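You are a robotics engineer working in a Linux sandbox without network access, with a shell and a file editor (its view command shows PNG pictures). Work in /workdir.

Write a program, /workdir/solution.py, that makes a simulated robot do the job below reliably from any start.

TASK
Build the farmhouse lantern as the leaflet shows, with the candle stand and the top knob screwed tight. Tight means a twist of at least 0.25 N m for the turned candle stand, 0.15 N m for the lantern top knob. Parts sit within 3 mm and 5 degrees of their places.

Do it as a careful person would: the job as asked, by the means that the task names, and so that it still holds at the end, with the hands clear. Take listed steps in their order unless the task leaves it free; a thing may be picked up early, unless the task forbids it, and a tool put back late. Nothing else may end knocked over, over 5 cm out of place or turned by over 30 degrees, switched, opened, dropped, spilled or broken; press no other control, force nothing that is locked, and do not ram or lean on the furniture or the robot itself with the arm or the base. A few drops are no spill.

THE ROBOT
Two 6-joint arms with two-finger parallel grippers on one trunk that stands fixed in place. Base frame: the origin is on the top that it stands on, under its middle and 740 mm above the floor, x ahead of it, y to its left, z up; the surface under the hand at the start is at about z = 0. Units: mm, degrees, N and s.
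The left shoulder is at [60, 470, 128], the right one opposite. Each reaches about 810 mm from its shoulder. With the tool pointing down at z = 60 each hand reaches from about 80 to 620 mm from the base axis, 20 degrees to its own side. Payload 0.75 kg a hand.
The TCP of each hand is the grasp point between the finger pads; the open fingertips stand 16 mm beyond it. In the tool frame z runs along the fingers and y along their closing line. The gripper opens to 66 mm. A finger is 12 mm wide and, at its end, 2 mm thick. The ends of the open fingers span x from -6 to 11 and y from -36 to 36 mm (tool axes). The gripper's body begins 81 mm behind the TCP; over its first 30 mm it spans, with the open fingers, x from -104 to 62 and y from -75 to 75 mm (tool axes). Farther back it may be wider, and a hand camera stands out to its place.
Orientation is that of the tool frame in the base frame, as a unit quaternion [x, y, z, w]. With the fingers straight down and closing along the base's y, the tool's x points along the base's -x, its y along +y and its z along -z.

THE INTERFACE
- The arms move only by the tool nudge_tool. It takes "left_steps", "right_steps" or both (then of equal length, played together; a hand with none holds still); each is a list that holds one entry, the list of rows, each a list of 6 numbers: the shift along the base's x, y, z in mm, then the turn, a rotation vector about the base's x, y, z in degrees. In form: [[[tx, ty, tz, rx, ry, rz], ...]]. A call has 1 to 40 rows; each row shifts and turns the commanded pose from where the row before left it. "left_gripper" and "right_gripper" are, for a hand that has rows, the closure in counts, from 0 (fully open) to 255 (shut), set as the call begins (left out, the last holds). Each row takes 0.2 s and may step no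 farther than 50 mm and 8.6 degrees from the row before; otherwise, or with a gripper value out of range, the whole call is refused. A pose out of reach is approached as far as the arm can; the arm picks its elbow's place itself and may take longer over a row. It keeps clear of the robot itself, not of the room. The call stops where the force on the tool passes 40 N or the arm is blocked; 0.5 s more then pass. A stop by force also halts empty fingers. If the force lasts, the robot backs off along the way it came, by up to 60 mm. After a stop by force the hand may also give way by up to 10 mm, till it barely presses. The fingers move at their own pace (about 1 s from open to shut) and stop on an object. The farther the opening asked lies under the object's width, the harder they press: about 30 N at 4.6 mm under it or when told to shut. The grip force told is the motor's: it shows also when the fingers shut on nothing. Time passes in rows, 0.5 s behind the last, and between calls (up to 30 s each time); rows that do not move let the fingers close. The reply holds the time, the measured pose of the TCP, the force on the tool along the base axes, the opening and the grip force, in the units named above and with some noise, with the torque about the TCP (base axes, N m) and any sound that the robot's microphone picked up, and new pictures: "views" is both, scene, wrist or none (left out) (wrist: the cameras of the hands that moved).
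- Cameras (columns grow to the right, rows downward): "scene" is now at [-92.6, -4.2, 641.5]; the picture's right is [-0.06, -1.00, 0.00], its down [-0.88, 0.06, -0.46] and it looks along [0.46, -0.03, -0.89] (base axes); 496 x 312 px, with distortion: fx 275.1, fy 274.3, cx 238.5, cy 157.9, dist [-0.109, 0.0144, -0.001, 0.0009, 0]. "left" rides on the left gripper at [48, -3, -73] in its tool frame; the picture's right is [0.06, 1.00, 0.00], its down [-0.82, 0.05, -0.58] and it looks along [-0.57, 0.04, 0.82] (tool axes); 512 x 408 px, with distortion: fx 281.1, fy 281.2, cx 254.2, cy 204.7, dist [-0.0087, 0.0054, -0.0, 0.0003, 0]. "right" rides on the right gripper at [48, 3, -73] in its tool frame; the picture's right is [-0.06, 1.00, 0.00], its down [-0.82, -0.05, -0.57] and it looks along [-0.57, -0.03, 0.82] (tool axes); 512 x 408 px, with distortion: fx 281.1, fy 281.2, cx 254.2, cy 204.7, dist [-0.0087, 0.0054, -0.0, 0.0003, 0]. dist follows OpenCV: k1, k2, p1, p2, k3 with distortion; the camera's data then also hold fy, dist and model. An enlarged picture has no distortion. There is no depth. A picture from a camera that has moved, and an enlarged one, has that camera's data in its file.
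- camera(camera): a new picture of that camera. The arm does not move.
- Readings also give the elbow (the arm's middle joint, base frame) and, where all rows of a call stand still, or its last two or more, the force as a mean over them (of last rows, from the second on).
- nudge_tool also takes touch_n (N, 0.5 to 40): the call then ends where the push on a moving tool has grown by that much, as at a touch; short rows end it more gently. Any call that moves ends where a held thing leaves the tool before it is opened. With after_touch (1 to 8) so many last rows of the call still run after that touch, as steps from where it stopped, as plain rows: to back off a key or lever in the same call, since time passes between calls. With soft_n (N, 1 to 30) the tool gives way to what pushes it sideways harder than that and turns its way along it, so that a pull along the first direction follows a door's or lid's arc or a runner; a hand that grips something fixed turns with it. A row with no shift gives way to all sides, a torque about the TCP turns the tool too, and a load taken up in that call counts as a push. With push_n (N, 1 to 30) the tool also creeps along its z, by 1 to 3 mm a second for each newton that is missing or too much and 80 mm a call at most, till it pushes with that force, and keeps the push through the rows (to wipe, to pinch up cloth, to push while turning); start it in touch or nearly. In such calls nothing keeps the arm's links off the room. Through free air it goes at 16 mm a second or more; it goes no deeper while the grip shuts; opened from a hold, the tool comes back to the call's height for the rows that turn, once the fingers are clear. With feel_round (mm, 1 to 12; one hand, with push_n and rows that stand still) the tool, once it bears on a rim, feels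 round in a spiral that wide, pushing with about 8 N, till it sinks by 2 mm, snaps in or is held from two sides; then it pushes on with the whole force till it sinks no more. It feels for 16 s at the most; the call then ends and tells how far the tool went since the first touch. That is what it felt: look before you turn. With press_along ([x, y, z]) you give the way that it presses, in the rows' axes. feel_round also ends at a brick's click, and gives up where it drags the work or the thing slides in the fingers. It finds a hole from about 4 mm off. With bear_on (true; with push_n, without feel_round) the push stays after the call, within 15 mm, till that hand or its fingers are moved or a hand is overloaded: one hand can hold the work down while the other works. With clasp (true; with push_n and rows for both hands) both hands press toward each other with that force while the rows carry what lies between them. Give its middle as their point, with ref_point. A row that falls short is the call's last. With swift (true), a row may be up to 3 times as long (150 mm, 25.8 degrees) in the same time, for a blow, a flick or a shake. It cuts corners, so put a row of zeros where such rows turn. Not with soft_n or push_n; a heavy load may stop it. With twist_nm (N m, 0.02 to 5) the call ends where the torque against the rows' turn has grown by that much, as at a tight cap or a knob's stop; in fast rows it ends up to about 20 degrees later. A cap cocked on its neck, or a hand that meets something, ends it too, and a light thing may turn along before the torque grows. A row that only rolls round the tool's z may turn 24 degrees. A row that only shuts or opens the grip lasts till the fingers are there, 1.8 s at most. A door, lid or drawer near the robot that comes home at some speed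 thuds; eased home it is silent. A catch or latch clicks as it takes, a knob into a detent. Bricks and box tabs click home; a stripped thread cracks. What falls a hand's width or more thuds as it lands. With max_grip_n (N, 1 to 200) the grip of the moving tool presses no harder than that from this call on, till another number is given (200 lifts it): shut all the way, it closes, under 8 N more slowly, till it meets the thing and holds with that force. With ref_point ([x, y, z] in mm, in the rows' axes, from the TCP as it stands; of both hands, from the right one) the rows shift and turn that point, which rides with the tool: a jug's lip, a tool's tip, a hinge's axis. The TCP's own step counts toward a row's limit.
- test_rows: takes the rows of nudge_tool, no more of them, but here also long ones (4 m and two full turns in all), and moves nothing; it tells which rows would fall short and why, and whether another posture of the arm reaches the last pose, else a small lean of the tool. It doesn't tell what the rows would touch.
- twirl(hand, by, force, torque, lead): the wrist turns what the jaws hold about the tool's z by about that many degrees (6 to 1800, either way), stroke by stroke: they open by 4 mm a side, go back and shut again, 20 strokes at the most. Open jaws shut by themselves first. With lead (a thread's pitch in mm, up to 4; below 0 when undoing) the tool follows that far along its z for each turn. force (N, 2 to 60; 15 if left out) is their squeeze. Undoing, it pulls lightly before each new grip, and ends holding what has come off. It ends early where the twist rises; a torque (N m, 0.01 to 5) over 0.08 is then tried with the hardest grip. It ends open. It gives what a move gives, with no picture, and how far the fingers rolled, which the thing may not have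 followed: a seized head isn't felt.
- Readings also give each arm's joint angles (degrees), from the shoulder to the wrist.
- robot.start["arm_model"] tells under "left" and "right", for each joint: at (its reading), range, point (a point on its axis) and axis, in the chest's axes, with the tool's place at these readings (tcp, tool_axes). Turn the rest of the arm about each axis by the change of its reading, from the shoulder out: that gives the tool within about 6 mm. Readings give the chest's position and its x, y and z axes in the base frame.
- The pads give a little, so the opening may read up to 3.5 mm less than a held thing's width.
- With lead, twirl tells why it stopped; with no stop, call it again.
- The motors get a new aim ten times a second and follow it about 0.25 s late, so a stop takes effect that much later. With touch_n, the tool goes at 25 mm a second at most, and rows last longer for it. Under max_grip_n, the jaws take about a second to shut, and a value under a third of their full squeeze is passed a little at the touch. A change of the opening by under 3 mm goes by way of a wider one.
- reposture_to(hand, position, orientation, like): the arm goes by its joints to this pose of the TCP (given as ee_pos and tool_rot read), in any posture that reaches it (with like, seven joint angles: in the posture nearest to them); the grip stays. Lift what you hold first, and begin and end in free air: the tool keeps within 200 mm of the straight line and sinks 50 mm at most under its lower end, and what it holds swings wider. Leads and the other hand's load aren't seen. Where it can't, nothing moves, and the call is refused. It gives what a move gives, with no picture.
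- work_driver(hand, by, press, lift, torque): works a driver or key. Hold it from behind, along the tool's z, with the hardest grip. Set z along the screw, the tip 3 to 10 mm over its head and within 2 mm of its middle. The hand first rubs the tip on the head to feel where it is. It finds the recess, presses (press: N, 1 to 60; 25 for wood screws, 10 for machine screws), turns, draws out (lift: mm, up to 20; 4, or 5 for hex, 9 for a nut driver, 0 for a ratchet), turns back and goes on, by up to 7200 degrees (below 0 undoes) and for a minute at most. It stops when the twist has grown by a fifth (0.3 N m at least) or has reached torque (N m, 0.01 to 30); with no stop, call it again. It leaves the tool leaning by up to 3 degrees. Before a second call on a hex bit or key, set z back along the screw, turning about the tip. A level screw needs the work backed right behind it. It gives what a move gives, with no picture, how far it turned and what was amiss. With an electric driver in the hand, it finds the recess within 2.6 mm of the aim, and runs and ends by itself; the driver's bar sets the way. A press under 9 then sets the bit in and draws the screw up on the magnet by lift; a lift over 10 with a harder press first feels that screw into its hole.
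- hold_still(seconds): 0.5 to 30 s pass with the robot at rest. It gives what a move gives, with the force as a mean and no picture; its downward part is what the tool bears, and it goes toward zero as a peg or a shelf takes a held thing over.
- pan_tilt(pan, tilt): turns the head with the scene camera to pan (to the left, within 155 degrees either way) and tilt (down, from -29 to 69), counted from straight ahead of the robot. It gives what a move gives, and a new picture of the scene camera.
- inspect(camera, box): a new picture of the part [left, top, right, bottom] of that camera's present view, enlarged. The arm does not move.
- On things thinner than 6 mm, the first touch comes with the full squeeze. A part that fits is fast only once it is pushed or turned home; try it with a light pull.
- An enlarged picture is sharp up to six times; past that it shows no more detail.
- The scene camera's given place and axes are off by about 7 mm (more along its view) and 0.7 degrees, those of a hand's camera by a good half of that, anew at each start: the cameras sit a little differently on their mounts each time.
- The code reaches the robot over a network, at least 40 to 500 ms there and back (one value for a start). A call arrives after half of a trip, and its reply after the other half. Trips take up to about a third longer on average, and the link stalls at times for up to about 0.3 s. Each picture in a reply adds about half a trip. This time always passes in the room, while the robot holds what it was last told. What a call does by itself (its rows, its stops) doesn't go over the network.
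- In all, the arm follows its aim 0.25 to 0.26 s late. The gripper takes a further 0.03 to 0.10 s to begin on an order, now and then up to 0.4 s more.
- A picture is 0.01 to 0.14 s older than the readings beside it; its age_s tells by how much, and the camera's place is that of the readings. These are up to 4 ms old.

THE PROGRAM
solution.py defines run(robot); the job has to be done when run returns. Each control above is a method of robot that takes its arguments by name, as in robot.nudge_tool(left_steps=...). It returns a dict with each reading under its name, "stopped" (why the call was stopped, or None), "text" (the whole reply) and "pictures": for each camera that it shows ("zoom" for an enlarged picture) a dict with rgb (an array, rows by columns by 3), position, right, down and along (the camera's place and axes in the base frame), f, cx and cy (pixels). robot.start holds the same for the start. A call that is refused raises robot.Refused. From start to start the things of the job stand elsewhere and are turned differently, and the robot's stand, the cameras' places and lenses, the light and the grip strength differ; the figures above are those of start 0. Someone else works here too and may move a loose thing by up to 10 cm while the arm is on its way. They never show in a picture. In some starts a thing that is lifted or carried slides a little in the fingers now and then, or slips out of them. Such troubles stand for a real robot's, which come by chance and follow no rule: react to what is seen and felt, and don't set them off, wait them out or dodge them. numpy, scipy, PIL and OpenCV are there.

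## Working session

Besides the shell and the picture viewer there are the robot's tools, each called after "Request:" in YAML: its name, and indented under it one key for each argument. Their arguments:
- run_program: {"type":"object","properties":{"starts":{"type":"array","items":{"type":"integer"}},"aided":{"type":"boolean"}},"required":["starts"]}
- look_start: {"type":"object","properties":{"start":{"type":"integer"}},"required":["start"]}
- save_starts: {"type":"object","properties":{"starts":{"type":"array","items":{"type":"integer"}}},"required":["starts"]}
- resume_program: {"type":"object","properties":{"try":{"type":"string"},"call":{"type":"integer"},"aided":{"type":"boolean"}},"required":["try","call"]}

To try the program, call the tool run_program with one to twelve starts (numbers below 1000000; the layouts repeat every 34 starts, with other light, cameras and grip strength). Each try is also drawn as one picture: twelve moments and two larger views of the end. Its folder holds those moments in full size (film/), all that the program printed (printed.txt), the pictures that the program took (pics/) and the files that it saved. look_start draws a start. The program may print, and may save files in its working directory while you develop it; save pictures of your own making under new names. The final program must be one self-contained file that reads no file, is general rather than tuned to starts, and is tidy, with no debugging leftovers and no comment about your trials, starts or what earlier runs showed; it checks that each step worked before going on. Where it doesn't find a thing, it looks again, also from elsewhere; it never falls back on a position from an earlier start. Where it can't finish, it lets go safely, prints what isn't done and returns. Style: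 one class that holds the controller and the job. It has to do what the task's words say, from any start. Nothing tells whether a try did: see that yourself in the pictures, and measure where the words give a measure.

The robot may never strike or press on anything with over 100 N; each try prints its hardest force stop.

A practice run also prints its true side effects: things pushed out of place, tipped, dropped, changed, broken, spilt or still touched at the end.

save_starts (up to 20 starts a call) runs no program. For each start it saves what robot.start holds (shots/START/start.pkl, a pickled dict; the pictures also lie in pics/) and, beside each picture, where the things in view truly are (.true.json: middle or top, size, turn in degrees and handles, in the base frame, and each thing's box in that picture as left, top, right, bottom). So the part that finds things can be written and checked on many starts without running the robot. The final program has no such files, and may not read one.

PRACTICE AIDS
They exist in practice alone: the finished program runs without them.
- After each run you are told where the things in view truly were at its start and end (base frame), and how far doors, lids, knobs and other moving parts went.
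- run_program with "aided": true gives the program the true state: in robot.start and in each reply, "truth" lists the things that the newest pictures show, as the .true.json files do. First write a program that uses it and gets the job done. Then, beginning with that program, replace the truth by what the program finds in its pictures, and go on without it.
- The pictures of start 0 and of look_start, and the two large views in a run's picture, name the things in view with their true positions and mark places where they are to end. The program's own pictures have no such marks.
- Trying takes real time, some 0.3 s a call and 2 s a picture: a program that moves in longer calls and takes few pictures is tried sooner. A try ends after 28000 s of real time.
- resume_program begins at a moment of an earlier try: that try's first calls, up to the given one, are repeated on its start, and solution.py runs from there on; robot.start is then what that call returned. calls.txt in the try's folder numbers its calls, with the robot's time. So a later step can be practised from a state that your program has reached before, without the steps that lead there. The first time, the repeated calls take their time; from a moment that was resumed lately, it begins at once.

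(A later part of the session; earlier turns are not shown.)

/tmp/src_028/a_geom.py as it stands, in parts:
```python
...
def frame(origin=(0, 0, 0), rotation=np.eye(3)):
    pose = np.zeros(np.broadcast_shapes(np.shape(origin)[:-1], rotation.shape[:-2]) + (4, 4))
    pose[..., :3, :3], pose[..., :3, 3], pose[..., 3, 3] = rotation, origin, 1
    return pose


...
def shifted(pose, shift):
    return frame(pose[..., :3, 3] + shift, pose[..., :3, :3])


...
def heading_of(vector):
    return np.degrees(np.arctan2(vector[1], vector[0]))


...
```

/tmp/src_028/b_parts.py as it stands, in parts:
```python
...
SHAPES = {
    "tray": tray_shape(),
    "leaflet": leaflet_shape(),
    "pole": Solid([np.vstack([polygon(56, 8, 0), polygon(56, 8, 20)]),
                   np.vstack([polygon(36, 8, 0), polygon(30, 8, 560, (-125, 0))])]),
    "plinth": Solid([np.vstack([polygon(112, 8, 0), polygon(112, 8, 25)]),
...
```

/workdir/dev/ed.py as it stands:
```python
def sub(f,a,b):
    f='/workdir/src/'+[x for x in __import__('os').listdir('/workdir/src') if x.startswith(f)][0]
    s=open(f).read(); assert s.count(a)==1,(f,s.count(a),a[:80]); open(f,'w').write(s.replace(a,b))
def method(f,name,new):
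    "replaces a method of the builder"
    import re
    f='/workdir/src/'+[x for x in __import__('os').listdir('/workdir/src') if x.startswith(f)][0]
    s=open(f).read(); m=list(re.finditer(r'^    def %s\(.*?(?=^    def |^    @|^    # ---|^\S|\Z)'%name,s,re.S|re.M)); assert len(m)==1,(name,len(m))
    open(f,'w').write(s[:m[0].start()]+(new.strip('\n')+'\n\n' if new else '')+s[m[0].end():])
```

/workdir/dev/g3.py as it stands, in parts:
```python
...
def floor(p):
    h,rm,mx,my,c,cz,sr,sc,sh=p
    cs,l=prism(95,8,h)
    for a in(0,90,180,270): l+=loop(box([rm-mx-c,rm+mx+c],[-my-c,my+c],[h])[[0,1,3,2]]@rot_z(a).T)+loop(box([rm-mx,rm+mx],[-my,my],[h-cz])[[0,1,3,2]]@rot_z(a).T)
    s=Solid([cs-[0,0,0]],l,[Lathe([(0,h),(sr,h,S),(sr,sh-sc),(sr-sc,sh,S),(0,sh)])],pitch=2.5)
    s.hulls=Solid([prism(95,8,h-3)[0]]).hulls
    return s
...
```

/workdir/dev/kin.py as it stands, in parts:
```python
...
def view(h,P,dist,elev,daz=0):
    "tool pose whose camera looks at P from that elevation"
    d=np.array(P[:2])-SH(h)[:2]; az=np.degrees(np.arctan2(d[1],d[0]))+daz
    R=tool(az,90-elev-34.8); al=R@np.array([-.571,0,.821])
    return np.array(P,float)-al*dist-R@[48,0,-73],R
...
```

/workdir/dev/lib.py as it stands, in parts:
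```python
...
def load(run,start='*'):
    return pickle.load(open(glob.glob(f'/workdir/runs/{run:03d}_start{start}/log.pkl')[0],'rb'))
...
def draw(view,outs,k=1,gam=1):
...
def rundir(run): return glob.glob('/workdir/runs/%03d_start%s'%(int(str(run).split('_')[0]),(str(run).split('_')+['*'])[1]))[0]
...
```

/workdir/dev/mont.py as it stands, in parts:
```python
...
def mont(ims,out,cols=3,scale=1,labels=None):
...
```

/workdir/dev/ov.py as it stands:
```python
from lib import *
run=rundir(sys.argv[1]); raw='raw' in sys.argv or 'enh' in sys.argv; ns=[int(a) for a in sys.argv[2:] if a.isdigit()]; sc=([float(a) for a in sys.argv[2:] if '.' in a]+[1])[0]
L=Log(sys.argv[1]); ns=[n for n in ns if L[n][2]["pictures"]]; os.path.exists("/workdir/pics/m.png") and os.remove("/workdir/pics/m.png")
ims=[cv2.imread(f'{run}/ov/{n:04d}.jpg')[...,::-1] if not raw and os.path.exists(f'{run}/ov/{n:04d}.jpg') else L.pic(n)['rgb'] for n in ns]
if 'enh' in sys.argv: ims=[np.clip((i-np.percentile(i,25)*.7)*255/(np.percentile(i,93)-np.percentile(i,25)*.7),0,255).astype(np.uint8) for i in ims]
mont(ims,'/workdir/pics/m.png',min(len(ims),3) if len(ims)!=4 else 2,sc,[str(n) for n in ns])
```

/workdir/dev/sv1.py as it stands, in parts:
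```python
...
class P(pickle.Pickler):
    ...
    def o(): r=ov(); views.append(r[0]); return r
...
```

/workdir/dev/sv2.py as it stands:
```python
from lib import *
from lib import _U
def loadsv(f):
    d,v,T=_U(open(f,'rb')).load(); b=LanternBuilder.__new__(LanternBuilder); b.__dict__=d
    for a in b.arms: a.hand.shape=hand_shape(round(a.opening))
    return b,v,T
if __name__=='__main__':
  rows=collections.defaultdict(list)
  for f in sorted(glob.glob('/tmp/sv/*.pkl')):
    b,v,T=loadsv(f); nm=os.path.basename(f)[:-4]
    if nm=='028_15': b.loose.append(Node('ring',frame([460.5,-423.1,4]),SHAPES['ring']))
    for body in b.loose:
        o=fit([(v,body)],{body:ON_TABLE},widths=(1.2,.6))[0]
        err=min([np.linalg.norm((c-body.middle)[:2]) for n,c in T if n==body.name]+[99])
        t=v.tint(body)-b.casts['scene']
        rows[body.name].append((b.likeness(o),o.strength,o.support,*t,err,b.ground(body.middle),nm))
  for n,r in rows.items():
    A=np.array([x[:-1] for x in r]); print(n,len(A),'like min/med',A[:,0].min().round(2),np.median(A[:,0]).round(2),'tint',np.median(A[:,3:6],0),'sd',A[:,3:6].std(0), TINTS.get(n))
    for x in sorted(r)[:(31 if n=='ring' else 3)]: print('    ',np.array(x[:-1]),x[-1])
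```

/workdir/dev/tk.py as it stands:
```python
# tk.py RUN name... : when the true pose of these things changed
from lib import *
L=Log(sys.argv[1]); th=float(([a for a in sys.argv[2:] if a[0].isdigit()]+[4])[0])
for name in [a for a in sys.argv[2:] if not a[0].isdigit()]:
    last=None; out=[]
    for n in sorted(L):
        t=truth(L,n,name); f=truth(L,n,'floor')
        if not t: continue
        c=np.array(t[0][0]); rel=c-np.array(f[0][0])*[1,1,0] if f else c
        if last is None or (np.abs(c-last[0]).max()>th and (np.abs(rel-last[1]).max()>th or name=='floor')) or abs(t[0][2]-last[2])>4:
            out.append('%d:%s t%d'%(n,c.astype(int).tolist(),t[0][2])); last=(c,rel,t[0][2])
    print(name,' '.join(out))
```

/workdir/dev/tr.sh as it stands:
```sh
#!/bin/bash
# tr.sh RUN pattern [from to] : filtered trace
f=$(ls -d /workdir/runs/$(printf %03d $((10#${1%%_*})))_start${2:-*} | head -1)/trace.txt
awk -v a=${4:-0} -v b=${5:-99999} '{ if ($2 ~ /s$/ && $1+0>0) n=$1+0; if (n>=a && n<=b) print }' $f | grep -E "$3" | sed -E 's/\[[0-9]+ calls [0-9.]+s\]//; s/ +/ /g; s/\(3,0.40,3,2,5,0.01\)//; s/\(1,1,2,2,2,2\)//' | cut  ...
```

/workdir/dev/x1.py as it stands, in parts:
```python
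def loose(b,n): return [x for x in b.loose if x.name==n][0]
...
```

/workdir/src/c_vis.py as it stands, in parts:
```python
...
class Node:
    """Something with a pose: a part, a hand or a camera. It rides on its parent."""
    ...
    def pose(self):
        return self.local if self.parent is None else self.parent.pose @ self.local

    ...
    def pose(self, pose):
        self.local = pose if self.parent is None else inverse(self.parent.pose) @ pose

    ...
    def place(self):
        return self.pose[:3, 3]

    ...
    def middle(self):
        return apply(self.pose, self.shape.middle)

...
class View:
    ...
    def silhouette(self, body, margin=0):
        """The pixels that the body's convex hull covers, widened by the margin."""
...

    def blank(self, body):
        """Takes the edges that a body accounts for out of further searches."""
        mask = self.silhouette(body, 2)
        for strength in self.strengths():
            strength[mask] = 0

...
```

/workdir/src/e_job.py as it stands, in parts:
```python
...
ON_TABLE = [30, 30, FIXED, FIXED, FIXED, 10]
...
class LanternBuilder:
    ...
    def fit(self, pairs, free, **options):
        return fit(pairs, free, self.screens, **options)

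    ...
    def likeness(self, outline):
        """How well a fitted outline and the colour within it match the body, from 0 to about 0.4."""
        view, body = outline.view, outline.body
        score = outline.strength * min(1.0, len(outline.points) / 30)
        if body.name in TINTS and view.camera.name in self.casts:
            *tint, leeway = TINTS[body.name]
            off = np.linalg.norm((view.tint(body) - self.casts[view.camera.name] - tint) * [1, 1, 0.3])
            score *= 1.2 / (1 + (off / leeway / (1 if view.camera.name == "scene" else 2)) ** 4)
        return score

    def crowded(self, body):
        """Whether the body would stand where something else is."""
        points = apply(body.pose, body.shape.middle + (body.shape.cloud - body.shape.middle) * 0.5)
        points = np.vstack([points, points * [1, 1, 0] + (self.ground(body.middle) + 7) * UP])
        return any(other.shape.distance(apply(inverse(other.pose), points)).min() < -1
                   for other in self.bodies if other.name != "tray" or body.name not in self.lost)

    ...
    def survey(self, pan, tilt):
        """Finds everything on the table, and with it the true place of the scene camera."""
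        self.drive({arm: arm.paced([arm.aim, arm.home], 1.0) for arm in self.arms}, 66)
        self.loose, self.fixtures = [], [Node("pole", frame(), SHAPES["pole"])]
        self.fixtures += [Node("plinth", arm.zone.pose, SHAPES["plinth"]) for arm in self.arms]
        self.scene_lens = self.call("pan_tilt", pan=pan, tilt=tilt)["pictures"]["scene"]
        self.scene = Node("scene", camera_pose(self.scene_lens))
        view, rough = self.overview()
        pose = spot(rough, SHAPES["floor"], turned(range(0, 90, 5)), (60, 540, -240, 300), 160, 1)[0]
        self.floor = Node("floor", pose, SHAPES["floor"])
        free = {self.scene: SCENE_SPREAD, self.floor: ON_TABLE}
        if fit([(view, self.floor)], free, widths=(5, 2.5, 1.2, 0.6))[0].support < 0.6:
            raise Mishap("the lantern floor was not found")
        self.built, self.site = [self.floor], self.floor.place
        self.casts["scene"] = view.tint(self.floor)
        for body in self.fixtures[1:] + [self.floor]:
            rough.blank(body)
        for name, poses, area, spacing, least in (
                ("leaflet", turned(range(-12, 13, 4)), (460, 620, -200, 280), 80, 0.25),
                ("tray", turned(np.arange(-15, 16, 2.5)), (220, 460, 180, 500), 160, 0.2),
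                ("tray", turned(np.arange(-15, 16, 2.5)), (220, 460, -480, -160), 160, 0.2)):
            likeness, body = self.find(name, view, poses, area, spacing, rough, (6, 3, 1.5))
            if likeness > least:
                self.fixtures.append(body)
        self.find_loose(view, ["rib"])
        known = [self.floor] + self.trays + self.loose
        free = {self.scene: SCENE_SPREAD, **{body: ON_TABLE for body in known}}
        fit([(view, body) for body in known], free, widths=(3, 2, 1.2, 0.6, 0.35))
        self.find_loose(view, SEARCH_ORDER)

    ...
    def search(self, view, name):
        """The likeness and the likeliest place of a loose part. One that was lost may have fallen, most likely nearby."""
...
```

View /workdir/pics/m.png

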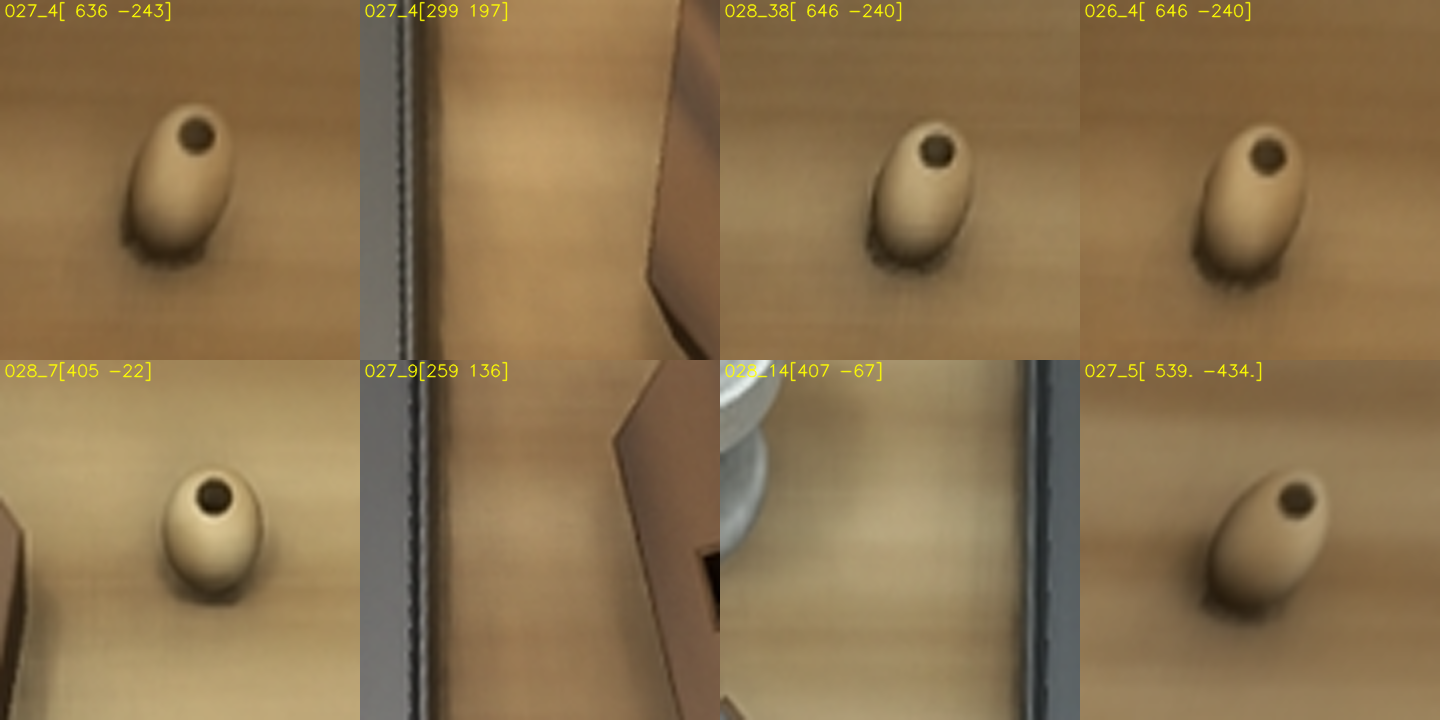

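```bash
cd /workdir/dev; cat > /tmp/q5.py <<'E'
import sys; sys.path.insert(0,'/workdir/dev')
from sv2 import *
for f in sorted(glob.glob('/tmp/sv/*.pkl')):
    b,v,T=loadsv(f); lf=[x for x in b.fixtures if x.name=='leaflet']
    L=pickle.load(open(rundir(os.path.basename(f)[:-4])+'/log.pkl','rb'))[3]
    t=[(o['centre'],o['yaw']) for o in L['truth'] if 'leaflet' in o['name']]; fl=[o['centre'] for o in L['truth'] if 'floor' in o['name']][0]
    print(os.path.basename(f)[:-4],[(x.middle.round(),round(heading_of(x.pose[:3,0]))) for x in lf],t,(b.floor.place-fl)[:2].round(),len(b.trays))
b,v,T=loadsv('/tmp/sv/027_4.pkl')
x=Node('bead',frame([636,-243,0]),SHAPES['bead']); print(b.likeness(fit([(v,x)],{x:ON_TABLE},reach=8)[0]),x.middle,b.crowded(x))
E
python3 /tmp/q5.py; grep -n leaflet ../src/b_parts.py; grep -n "def hand_shape" -B3 -A22 ../src/b_parts.py; sed -n 168,247p ../src/a_geom.py
```

```text
024_1 [(array([638., -30.,  67.]), 0)] [] [-3. -4.] 2
024_2 [(array([646.,  77.,  67.]), 1)] [] [ 7. -5.] 2
024_4 [(array([630.,  62.,  67.]), 1)] [([643.0, 60.0, 133.0], -89.0)] [-10.   3.] 2
024_5 [(array([610., 130.,  67.]), 2)] [([615.0, 137.0, 133.0], -87.0)] [ 1. -3.] 2
026_1 [(array([638., -30.,  67.]), 0)] [] [-4. -6.] 2
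026_10 [(array([641., 108.,  67.]), 0)] [([642.0, 103.0, 133.0], -91.0)] [3. 3.] 2
026_2 [(array([646.,  77.,  67.]), 1)] [] [ 7. -5.] 2
026_3 [(array([ 650., -120.,   67.]), 2)] [] [ 5. -2.] 2
026_4 [(array([630.,  62.,  67.]), 1)] [([643.0, 60.0, 133.0], -89.0)] [-7.  3.] 2
026_6 [(array([646., -28.,  67.]), 0)] [([639.0, -20.0, 133.0], -90.0)] [10. -7.] 2
026_7 [(array([639.,  -6.,  67.]), 1)] [] [ 2. -7.] 2
026_8 [(array([646.,  28.,  67.]), 0)] [([638.0, 28.0, 133.0], -90.0)] [11.  0.] 2
026_9 [(array([585.,   8.,  67.]), -1)] [] [-8.  4.] 2
027_0 [(array([649.,   5.,  67.]), 0)] [] [ 3. -2.] 2
027_11 [(array([628., 136.,  67.]), 0)] [] [-8.  3.] 2
027_12 [(array([645., -44.,  67.]), 0)] [([643.0, -43.0, 133.0], -89.0)] [7. 0.] 2
027_3 [(array([ 650., -120.,   67.]), 2)] [] [ 5. -2.] 2
027_4 [(array([629., -27.,  67.]), 2)] [([643.0, 60.0, 133.0], -89.0)] [-11.   1.] 2
027_5 [(array([610., 130.,  67.]), 2)] [([615.0, 137.0, 133.0], -87.0)] [ 1. -2.] 2
027_6 [(array([646., -28.,  67.]), 0)] [([639.0, -20.0, 133.0], -90.0)] [10. -6.] 2
027_9 [(array([585.,   8.,  67.]), -1)] [] [-6.  3.] 2
028_10 [(array([641., 108.,  67.]), 0)] [([642.0, 103.0, 133.0], -91.0)] [3. 3.] 2
028_13 [(array([627.,  84.,  67.]), 0)] [([640.0, 96.0, 133.0], -90.0)] [ -9. -10.] 2
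028_14 [(array([636.,  66.,  67.]), -1)] [] [-4.  4.] 2
028_15 [(array([645., -35.,  67.]), 0)] [] [ 5. -1.] 2
028_16 [(array([595.,  49.,  67.]), 0)] [] [1. 7.] 2
028_36 [(array([646.,  83.,  67.]), 1)] [] [7. 1.] 2
028_38 [(array([639.,  56.,  67.]), 1)] [([643.0, 60.0, 133.0], -89.0)] [-0. -2.] 2
028_45 [(array([626., 130.,  67.]), -2)] [([640.0, 132.0, 133.0], -90.0)] [-9. -9.] 2
028_7 [(array([639.,  -6.,  67.]), 1)] [] [ 2. -7.] 2
028_8 [(array([646.,  28.,  67.]), 0)] [([638.0, 28.0, 133.0], -90.0)] [10.  0.] 2
0.2663972096488608 [ 634.91 -241.87   10.  ] True
57:def leaflet_shape():
65:    "leaflet": leaflet_shape(),
91-
92-
93-@functools.lru_cache(maxsize=None)
94:def hand_shape(opening):
95-    """The hand in the tool frame: two fingers, their carriages, the rail, the motor, the camera and a bracket."""
96-    inner = opening / 2
97-    finger = np.vstack([box([-2, 9], [inner, inner + 2.7], [15.5]), box([-21, 22], [inner + 4, inner + 22], [-30]),
98-                        box([-31, 30], [inner + 7, inner + 30], [-58])])
99-    carriage = box([-31, 30], [inner + 7, inner + 30], [-81, -58])
100-    body = [box([-24, 24], [-64, 64], [-112, -81]), box([-36, 24], [-32, 32], [-215, -112]),
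101-            box([24, 62], [-16, 16], [-102, -68]), box([-112, -24], [-25, 25], [-132, -80])]
102-    return Solid([piece * [1, side, 1] for piece in (finger, carriage) for side in (1, -1)] + body, margin=1.0)
103-
104-
105-def finger_edges(opening):
106-    """The edges of the fingers that their own camera sees."""
107-    lines = []
108-    for side in (1, -1):
109-        tip, heel, outer_tip, back, outer_back = (
110-            np.array([x, side * (opening / 2 + y), z]) for x, y, z in
111-            ((-1.1, 0, 15.3), (8.45, 0, 15.3), (8.45, 2.7, 15.3), (-21.35, 5.65, -40.3), (18, 21.2, -30.3)))
112-        lines += [(tip, back), (tip, heel), (outer_tip, outer_back)]
113-    return Solid([box([-1, 1], [-1, 1], [-200, -199])], lines, pitch=1.5)
        return self.field[rows, columns]


class Solid:
    """Convex pieces, given by their corners, with the straight edges that show and any turned pieces."""

    def __init__(self, pieces, lines=(), turned=(), pitch=3.0, margin=-0.3):
        self.margin, self.rough = margin, 0.0
        self.pieces = list(pieces)
        self.corners = np.vstack(self.pieces + [piece.corners for piece in turned])
        self.middle = np.vstack(self.pieces).mean(axis=0)
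        self.hulls = [np.unique(ConvexHull(piece).equations.round(6), axis=0) for piece in pieces]
        self.turned = list(turned)
        self.lines = np.array(lines, float).reshape(-1, 2, 3)
        counts = np.maximum(np.linalg.norm(self.lines[:, 1] - self.lines[:, 0], axis=1) / pitch, 1).astype(int)
        self.line = np.repeat(np.arange(len(counts)), counts)
        self.share = np.array([(i + 0.5) / n for n in counts for i in range(n)]).reshape(-1, 1)

    def edges(self, eye):
        start, end = self.lines[self.line, 0], self.lines[self.line, 1]
        sets = [(start + self.share * (end - start), unit(end - start), np.ones(len(start), bool))]
        sets += [piece.edges(eye) for piece in self.turned]
        return tuple(np.concatenate(column) for column in zip(*sets))

    def cloud(self):
        return skin(self.pieces + [piece.corners for piece in self.turned], 10.0)

    def hides(self, points, eye):
        hidden = np.zeros(len(points), bool)
        for planes in self.hulls:
            if (planes[:, :3] @ eye + planes[:, 3]).max() < 5:
                continue
            outside = points @ planes[:, :3].T + planes[:, 3] - self.margin
            rate = (eye - points) @ planes[:, :3].T
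            crossing = -outside / np.where(np.abs(rate) < 1e-9, 1e-9, rate)
            enter = np.where(rate < 0, crossing, 0).max(axis=1)
            hidden |= np.maximum(enter, 0) < np.where(rate < 0, 1, crossing).min(axis=1)
        for piece in self.turned:
            hidden |= piece.hides(points, eye)
        return hidden

    def distance(self, points):
        gaps = [(points @ planes[:, :3].T + planes[:, 3]).max(axis=1) for planes in self.hulls]
        return np.min(gaps + [piece.distance(points) for piece in self.turned], axis=0)


def skin(pieces, pitch):
    """Points about a pitch apart all over the hulls of convex pieces."""
    points = [piece[ConvexHull(piece).vertices] for piece in pieces]
    for piece in pieces:
        for triangle in piece[ConvexHull(piece).simplices]:
            n = int(np.linalg.norm(triangle - np.roll(triangle, 1, axis=0), axis=1).max() / pitch) + 1
            points.append(np.array([(i, j, n - i - j) for i in range(n + 1) for j in range(n + 1 - i)]) / n @ triangle)
    corners, points = np.vstack(points[:len(pieces)]), np.vstack(points)
    return np.vstack([thinned(corners, 2.0), thinned(points, pitch)])


def thinned(points, pitch):
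    return points[np.unique(np.round(points / pitch), axis=0, return_index=True)[1]]


def box(xs, ys, zs):
    return np.array(list(itertools.product(xs, ys, zs)), float)


def polygon(apothem, sides, z, middle=(0, 0)):
    return np.array([level((i + 0.5) * 360 / sides) * apothem / np.cos(np.pi / sides) + [*middle, z]
                     for i in range(sides)])


def loop(corners):
    return list(zip(corners, np.roll(corners, -1, axis=0)))


def prism(apothem, sides, bottom, top):
    """The corners and the edges of an upright regular prism."""
    low, high = polygon(apothem, sides, bottom), polygon(apothem, sides, top)
    return np.vstack([low, high]), loop(low) + loop(high) + list(zip(low, high))
```

```bash
cd /workdir/dev; sed -n 57,63p ../src/b_parts.py; cat > /tmp/q6.py <<'E'
import sys; sys.path.insert(0,'/workdir/dev')
from sv2 import *
ims=[]
for nm in ('027_4','026_4','028_15'):
    b,v,T=loadsv('/tmp/sv/%s.pkl'%nm); lf=[x for x in b.fixtures if x.name=='leaflet'][0]
    o=fit([(v,lf)],{lf:ON_TABLE},widths=(3,1.5)); ims.append(draw(v,o)[:330,350:1200]); print(nm,lf.place,o[0].strength,o[0].support)
    p=lf.pose; r=[]
    for dy in range(-100,101,10):
        lf.pose=shifted(p,[0,dy,0]); o=fit([(v,lf)],{lf:ON_TABLE},widths=(6,3,1.5))[0]; r.append('%d:%.2f'%(lf.place[1],o.strength))
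    print(*r)
mont(ims,'/workdir/pics/m.png',1,1.3,['a','b','c'])
E
python3 /tmp/q6.py
```

```text
def leaflet_shape():
    """It stands on its lower edge, along y, and leans back toward +x."""
    face = np.array([[0, -210, 2], [0, 210, 2], [150, 210, 265], [150, -210, 265]], float)
    return Solid([np.vstack([face, box([0, 193], [-210, 210], [0])])], loop(face), pitch=6.0)


SHAPES = {
027_4 [541.22 -30.27  -0.  ] 0.32865363359451294 0.7982456140350878
-130:0.24 -118:0.25 -108:0.26 -100:0.27 -90:0.25 -79:0.26 -71:0.26 -61:0.25 -55:0.26 -30:0.33 -30:0.34 -27:0.34 -6:0.29 -1:0.29 9:0.27 17:0.28 30:0.28 42:0.29 54:0.42 57:0.41 61:0.41
026_4 [545.9   62.01   0.  ] 0.4755820631980896 0.09649122807017543
-27:0.34 -27:0.34 -24:0.34 -5:0.27 2:0.28 10:0.27 19:0.28 31:0.28 45:0.29 55:0.36 62:0.48 69:0.36 78:0.28 90:0.28 100:0.26 115:0.27 119:0.27 130:0.25 148:0.28 153:0.26 157:0.24
028_15 [559.13 -35.24   0.  ] 0.4284335672855377 0.8070175438596491
-125:0.32 -125:0.32 -123:0.32 -101:0.25 -95:0.26 -86:0.27 -80:0.29 -64:0.28 -45:0.35 -39:0.42 -38:0.43 -34:0.41 -15:0.28 -5:0.28 6:0.28 15:0.30 22:0.27 33:0.28 49:0.29 54:0.30 65:0.27
```

View /workdir/pics/m.png

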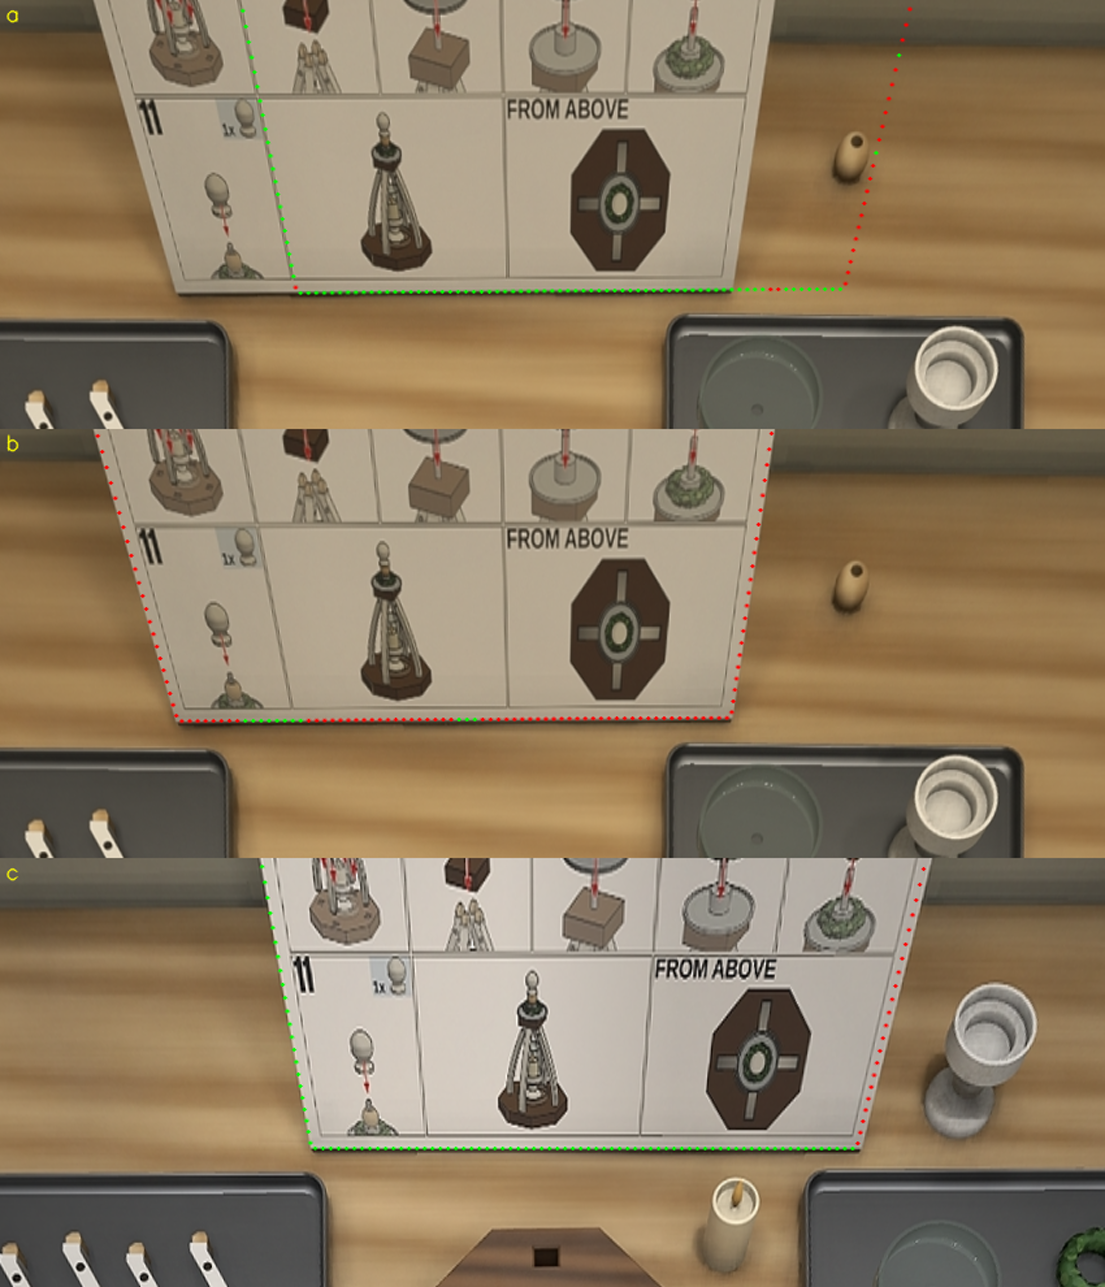

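```bash
cd /workdir/dev; cat > sv5.py <<'E'
from sv2 import *
def spread(v,body):
    g=np.log(v.rgb[v.silhouette(body)].sum(axis=1)+3.); return np.ptp(np.percentile(g,[3,97]))
rows=collections.defaultdict(list); bad=collections.defaultdict(list)
for f in sorted(glob.glob('/tmp/sv/02[78]*.pkl'))[int(sys.argv[1])::2]:
    b,v,T=loadsv(f); nm=os.path.basename(f)[:-4]
    if nm=='028_15': b.loose.append(Node('ring',frame([460.5,-423.1,4]),SHAPES['ring']))
    for body in b.loose: rows[body.name].append(spread(v,body))
    for body in b.bodies:
        if body.name not in('tray','pole'): v.blank(body)
    for name in ('dish','chimney','knob','bead'):
        l,c=b.search(v,name); bad[name].append('%.2f/%.2f'%(l,spread(v,c)))
for n in rows: print(n,np.sort(rows[n])[:4],bad[n])
E
(python3 sv5.py 0 > /tmp/a0.txt 2>&1 & python3 sv5.py 1 > /tmp/a1.txt 2>&1; wait); cat /tmp/a0.txt /tmp/a1.txt | sort
```

```text
bead [0.12 1.11 1.31 1.38] ['0.11/0.08', '0.10/0.14', '0.11/0.06', '0.10/0.19', '0.10/0.20', '0.14/0.13', '0.10/0.16', '0.12/0.13', '0.10/0.13']
bead [1.46 1.49 1.57 1.63] ['0.09/0.20', '0.09/0.19', '0.10/0.18', '0.15/0.17', '0.11/0.15', '0.10/0.19', '0.13/0.19', '0.12/0.09', '0.11/0.13']
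block [1.42 1.47 1.65 1.75] []
block [1.47 1.65 1.65 1.66] []
chimney [0.34 0.36 0.38 0.39] ['0.10/3.84', '0.08/0.89', '0.08/1.03', '0.09/1.04', '0.12/1.00', '0.08/0.62', '0.08/1.33', '0.08/0.38', '0.08/0.96']
chimney [0.38 0.43 0.45 0.48] ['0.14/1.30', '0.08/0.75', '0.11/0.23', '0.07/0.24', '0.08/0.41', '0.09/1.28', '0.07/3.80', '0.12/0.26', '0.08/0.35']
dish [0.28 0.29 0.31 0.31] ['0.09/0.28', '0.08/0.78', '0.11/0.40', '0.06/0.66', '0.09/0.39', '0.07/0.37', '0.07/0.53', '0.08/0.69', '0.07/1.12']
dish [0.29 0.3  0.31 0.31] ['0.09/0.52', '0.08/0.29', '0.07/1.01', '0.07/0.26', '0.11/0.50', '0.07/1.57', '0.06/0.30', '0.07/1.01', '0.05/0.72']
knob [0.87 0.92 0.94 1.05] ['0.00/5.02', '0.00/0.21', '0.11/0.36', '0.05/1.32', '0.01/0.36', '0.00/0.08', '0.10/1.04', '0.09/1.96', '0.04/1.10']
knob [0.93 1.03 1.03 1.04] ['0.07/1.41', '0.11/1.45', '0.00/0.18', '0.00/1.33', '0.08/1.19', '0.05/1.20', '0.07/1.16', '0.03/0.79', '0.10/1.27']
rib [1.2  1.24 1.24 1.26] []
rib [1.28 1.29 1.29 1.3 ] []
ring [1.34 1.52 1.53 1.59] []
ring [1.37 1.56 1.64 1.69] []
roof [1.02 1.22 1.25 1.3 ] []
roof [1.2  1.24 1.3  1.33] []
stand [0.9  1.13 1.21 1.25] []
stand [1.   1.01 1.01 1.11] []
votive [0.91 1.   1.02 1.09] []
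votive [0.92 0.92 0.99 1.01] []
```

```bash
cd /workdir/dev; python3 - <<'E'
from ed import *
sub('c','''    def blank(self, body):''','''    def contrast(self, body):
        """The log ratio of the brightest to the darkest pixels that the body covers."""
        brightness = np.log(self.rgb[self.silhouette(body)].sum(axis=1) + 3.0)
        return np.ptp(np.percentile(brightness, [3, 97])) if len(brightness) else 0.0

    def blank(self, body):''')
sub('e','''            score *= 1.2 / (1 + (off / leeway / (1 if view.camera.name == "scene" else 2)) ** 4)
''','''            score *= 1.2 / (1 + (off / leeway / (1 if view.camera.name == "scene" else 2)) ** 4)
            score *= min(1.0, view.contrast(body) / 0.5)
''')
sub('e','(460, 620, -200, 280), 80, 0.25)','(480, 600, -200, 280), 30, 0.25)')
E
sed -i 's/^            keep=b.loose; b.loose=.*/&\n            for piece in arm.hand.shape.pieces[:2]: v.blank(Node("f",arm.hand.pose,Solid([piece])))/' sv4.py
(for r in 028_15 026_7 026_3 026_9; do python3 sv4.py $r; done > /tmp/a0.txt 2>&1 & for r in 027_4 026_8 026_10 026_6; do python3 sv4.py $r; done > /tmp/a1.txt 2>&1; wait); cat /tmp/a0.txt /tmp/a1.txt
```

```text
028_15 60 l dish 0.10  voti 0.15T chim 0.08  ring 0.00  knob 0.05  bead 0.11 
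028_15 630 l dish 0.04  voti 0.03  chim 0.06  ring 0.00  knob 0.03  bead 0.11 
028_15 632 l dish 0.12  voti 0.03  chim 0.11  ring 0.01  knob 0.05  bead 0.06 
028_15 686 l dish 0.05  voti 0.03  chim 0.07  ring 0.00  knob 0.39T bead 0.26T
028_15 718 r dish 0.15  voti 0.04  chim 0.09  ring 0.02  knob 0.07  bead 0.17 
026_7 98 l dish 0.09  voti 0.03  chim 0.07  ring 0.01  knob 0.08  bead 0.11 
026_7 213 l dish 0.06  voti 0.04  chim 0.11  ring 0.02  knob 0.05  bead 0.04 
026_9 995 l dish 0.06  voti 0.03  chim 0.08  ring 0.01  knob 0.05  bead 0.04 
026_9 997 l dish 0.09  voti 0.10  chim 0.10  ring 0.01  knob 0.06  bead 0.07 
026_9 999 l dish 0.16  voti 0.05  chim 0.22  ring 0.01  knob 0.13  bead 0.09 
026_9 1002 r dish 0.13  voti 0.02  chim 0.14  ring 0.01  knob 0.03  bead 0.05 
026_9 1006 r dish 0.09  voti 0.02  chim 0.08  ring 0.01  knob 0.11T bead 0.08 
026_9 1034 l dish 0.15  voti 0.07  chim 0.13  ring 0.01  knob 0.08  bead 0.12 
027_4 407 l dish 0.07  voti 0.05  chim 0.10  ring 0.01  knob 0.07  bead 0.08 
027_4 409 l dish 0.08  voti 0.04  chim 0.09  ring 0.01  knob 0.36T bead 0.07 
027_4 667 l dish 0.12  voti 0.05  chim 0.10  ring 0.12T knob 0.08  bead 0.13 
027_4 671 l dish 0.14  voti 0.04  chim 0.08  ring 0.15T knob 0.08  bead 0.07 
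027_4 675 r dish 0.13  voti 0.02  chim 0.07  ring 0.02  knob 0.04  bead 0.12 
027_4 677 r dish 0.09  voti 0.07  chim 0.07  ring 0.27T knob 0.08  bead 0.09 
026_8 355 l dish 0.10  voti 0.03  chim 0.13  ring 0.01  knob 0.15T bead 0.12 
026_8 357 l dish 0.16  voti 0.03  chim 0.15  ring 0.01  knob 0.05  bead 0.05 
026_8 359 l dish 0.25T voti 0.22T chim 0.14  ring 0.00  knob 0.26T bead 0.13T
026_10 222 l dish 0.15  voti 0.04  chim 0.08  ring 0.01  knob 0.05  bead 0.08 
026_6 1191 l dish 0.18  voti 0.12  chim 0.21  ring 0.01  knob 0.08  bead 0.16 
026_6 1229 l dish 0.09  voti 0.02  chim 0.12  ring 0.00  knob 0.04  bead 0.11 
026_6 1231 l dish 0.10  voti 0.03  chim 0.10  ring 0.01  knob 0.07  bead 0.07 
```

```bash
cd /workdir/dev; grep -n "rests(\|spot(\|self.find(\|self.lost\|ghosts" ../src/*.py toy.py x7.py | cut -c1-170; W=170 ./tr.sh 26 8 'search |sight_|settle|grip|set_down|RIGHTED|LANDED' 283 327;  W=170 ./tr.sh 26 8 'search |sight_|settle|grip|set_down|RIGHTED|LANDED' 417 462; python3 tk.py 026_8 votive knob chimney
```

```text
../src/c_vis.py:333:def spot(view, shape, poses, area, spacing, count=6):
../src/e_job.py:82:def rests(name, fallen=False):
../src/e_job.py:127:        self.ghosts = []  # parts that were not there when a hand came for them
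../src/e_job.py:128:        self.lost = {}  # where the parts that have gone missing last were
../src/e_job.py:374:                   for other in self.bodies if other.name != "tray" or body.name not in self.lost)
../src/e_job.py:384:        for pose in spot(rough or view, SHAPES[name], poses, area, spacing, 20 if name in ("knob", "bead") else 6):
../src/e_job.py:391:                                    and ghost.pose[:3, 2] @ body.pose[:3, 2] > 0.8 for ghost in self.ghosts)
../src/e_job.py:409:        pose = spot(rough, SHAPES["floor"], turned(range(0, 90, 5)), (60, 540, -240, 300), 160, 1)[0]
../src/e_job.py:422:            likeness, body = self.find(name, view, poses, area, spacing, rough, (6, 3, 1.5))
../src/e_job.py:442:        self.lost[body.name] = body.middle
../src/e_job.py:447:        self.ghosts.append(body)
../src/e_job.py:452:        if name in self.lost:
../src/e_job.py:453:            x, y, _ = self.lost[name]
../src/e_job.py:457:            for fallen, poses in enumerate(rests(name, name in self.lost)):
../src/e_job.py:458:                likeness, body = self.find(name, view, poses, area, 70 if len(poses) == 1 else 140)
../src/e_job.py:467:            if body.name not in ("tray", "pole") and not (body is self.floor and self.lost):
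../src/e_job.py:498:        self.ghosts.clear()
../src/e_job.py:516:            self.floor.pose = spot(view, self.floor.shape, poses, (x - 120, x + 120, y - 120, y + 120), 60, 1)[0]
../src/f_steps.py:44:        if body.name in self.lost and body in self.loose and not earlier:
../src/f_steps.py:313:        poses = rests(body.name)[0]
../src/g_top.py:55:            if self.missing(name) and np.linalg.norm((self.lost.get(name, UP) - self.floor.place)[:2]) < 110:
toy.py:67:            R=rests(b.name,True); R=[r for r in R if lean_of(r[0])<170]; R=R[s.rng.integers(len(R))]; p=R[s.rng.integers(len(R))]
toy.py:74:            p=min(np.concatenate([turned(range(0,360,2))@r[0] for r in rests(b.name,True)]),key=lambda p:np.abs(p[:3,:3]-b.pose[:3,:3]).sum())
 298 579s search . knob -> (0.24,knob) [471.2 404.6 15.2] lean 88 | [455.0, 400.0, 21.0] y84.0 t104
 298 579s LANDED knob [455.0, 400.0, 21.0] y84.0 t104
 311 579s search . knob -> (0.23,knob) [455.7 396.3 24. ] lean 0 | [455.0, 400.0, 21.0] y84.0 t104
 314 615s sight_part left knob 20 -> . moved [ 2.7 3.9 -5.3 -0. -0.8 0. ] l:kno 0.77/126 like 0.25
 315 619s settle left [455.4 400.3 56.7] 2.50 -> [ 1. 0.3 -0.2 -0.2 -0.1 -0. ]
 316 619s sight_part left knob 4 (.) -> . moved [ 0.9 -0.4 -0.5 0.1 -0.5 0.1] l:kno 0.81/129 like 0.14
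 317 622s settle left [460.7 399.8 32.6] 1.50 -> [ 0. -0.4 0.2 0.1 -0.1 0.1]
 318 624s grip left 0 -> (29.8, 32.9)
 320 627s sight_load left -> moved [ 0.5 0.1 -0. -0. -0.1 0. ] l:kno 0.76/106 w 29.8
 322 636s settle left [281.4 -0.1 46.8] 3 -> [-1.1 0.6 1.6 0.1 -0. 0. ]
 324 640s grip left 41 -> (40.8, 0.1)
 325 642s set_down left ([280. 0. 0.]) -> 
 327 648s RIGHTED knob [280. 0. 20.] [281.0, 1.0, 15.0] y88.0 t90
 432 1063s search . rib -> (0.26,rib) [357.6 403.4 12. ] lean 90 | [313.0, 390.0, 13.0] y-87.0 t90 [324.0, 344.0, 13.0] y-87.0 t90 [318.0, 297.0, 13.0] y-87.0 t90 [314.0,
 432 1063s search . stand -> (0.43,stand) [149.9 -59.2 27. ] lean 0 | [138.0, -58.0, 27.0] y106.0 t0
 432 1063s search . votive -> (0.25,votive) [208.9 -54.4 16.7] lean 90 | [197.0, -53.0, 17.0] y3.0 t90
 432 1063s LANDED votive [197.0, -53.0, 17.0] y3.0 t90
 445 1063s search . votive -> (0.20,votive) [209.8 -69.1 16.7] lean 90 | [197.0, -53.0, 17.0] y3.0 t90
 448 1104s sight_part right votive 20 -> . moved [-0.8 1.3 -0.6 -2.4 0.6 0.5] r:vot 0.76/168 like 0.25
 449 1108s settle right [218. -88.6 43.7] 2.50 -> [ 1.5 -0.2 0. 0.1 0. -0.1]
 450 1108s sight_part right votive 4 (.) -> . moved [ 0.6 -1.1 2.1 1. 0.1 -0.6] r:vot 0.92/153 like 0.42
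 451 1111s settle right [212.1 -79.1 25.1] 1.50 -> [-0.6 0. 0.1 0. -0.2 0.1]
 452 1114s grip right 0 -> (32.1, 33.0)
 454 1116s sight_load right -> moved [ 0.4 0. -0.5 0.1 -0.1 -0. ] r:vot 0.97/77 w 32.1
 457 1132s settle right [ 316. -304.2 55.5] 3 -> [ 0.4 0.3 3.4 0.2 -0.1 -0.2]
 459 1136s grip right 44 -> (44.0, 0.0)
 460 1138s set_down right ([ 310. -300. 4.]) -> 
 462 1145s RIGHTED votive [ 310. -300. 32.5] [283.0, -264.0, 21.0] y30.0 t90
votive 0:[158, -205, 33] t0 415:[159, -201, 105] t1 417:[214, -91, 132] t4 418:[197, -53, 17] t90 453:[198, -53, 87] t90 455:[278, -254, 66] t135 456:[296, -297, 51] t178 457:[299, -299, 32] t179 458:[298, -297, 32] t173 459:[283, -264, 21] t90
knob 0:[203, 530, 20] t0 281:[204, 529, 90] t0 283:[400, 330, 142] t35 284:[455, 400, 21] t104 319:[458, 399, 91] t105 321:[274, 6, 50] t104 322:[272, 2, 36] t104 323:[274, 2, 20] t103 324:[281, 1, 15] t90
chimney 0:[554, -336, 31] t0 99:[558, -337, 96] t0 101:[554, -287, 105] t2 102:[532, -332, 25] t90 124:[532, -331, 89] t90 126:[532, -330, 155] t90 128:[531, -334, 55] t90 129:[530, -332, 40] t90 130:[532, -332, 25] t90 155:[531, -329, 90] t90 157:[533, -329, 155] t90 159:[527, -332, 53] t90 160:[528, -331, 42] t90 162:[529, -330, 25] t90 164:[534, -333, 25] t90 187:[536, -332, 93] t90 189:[566, -235, 25] t90
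```

```bash
cd /workdir/dev; python3 ov.py 026_8 314 316 320 448 450 454 1.0
```

```text
(no output)
```

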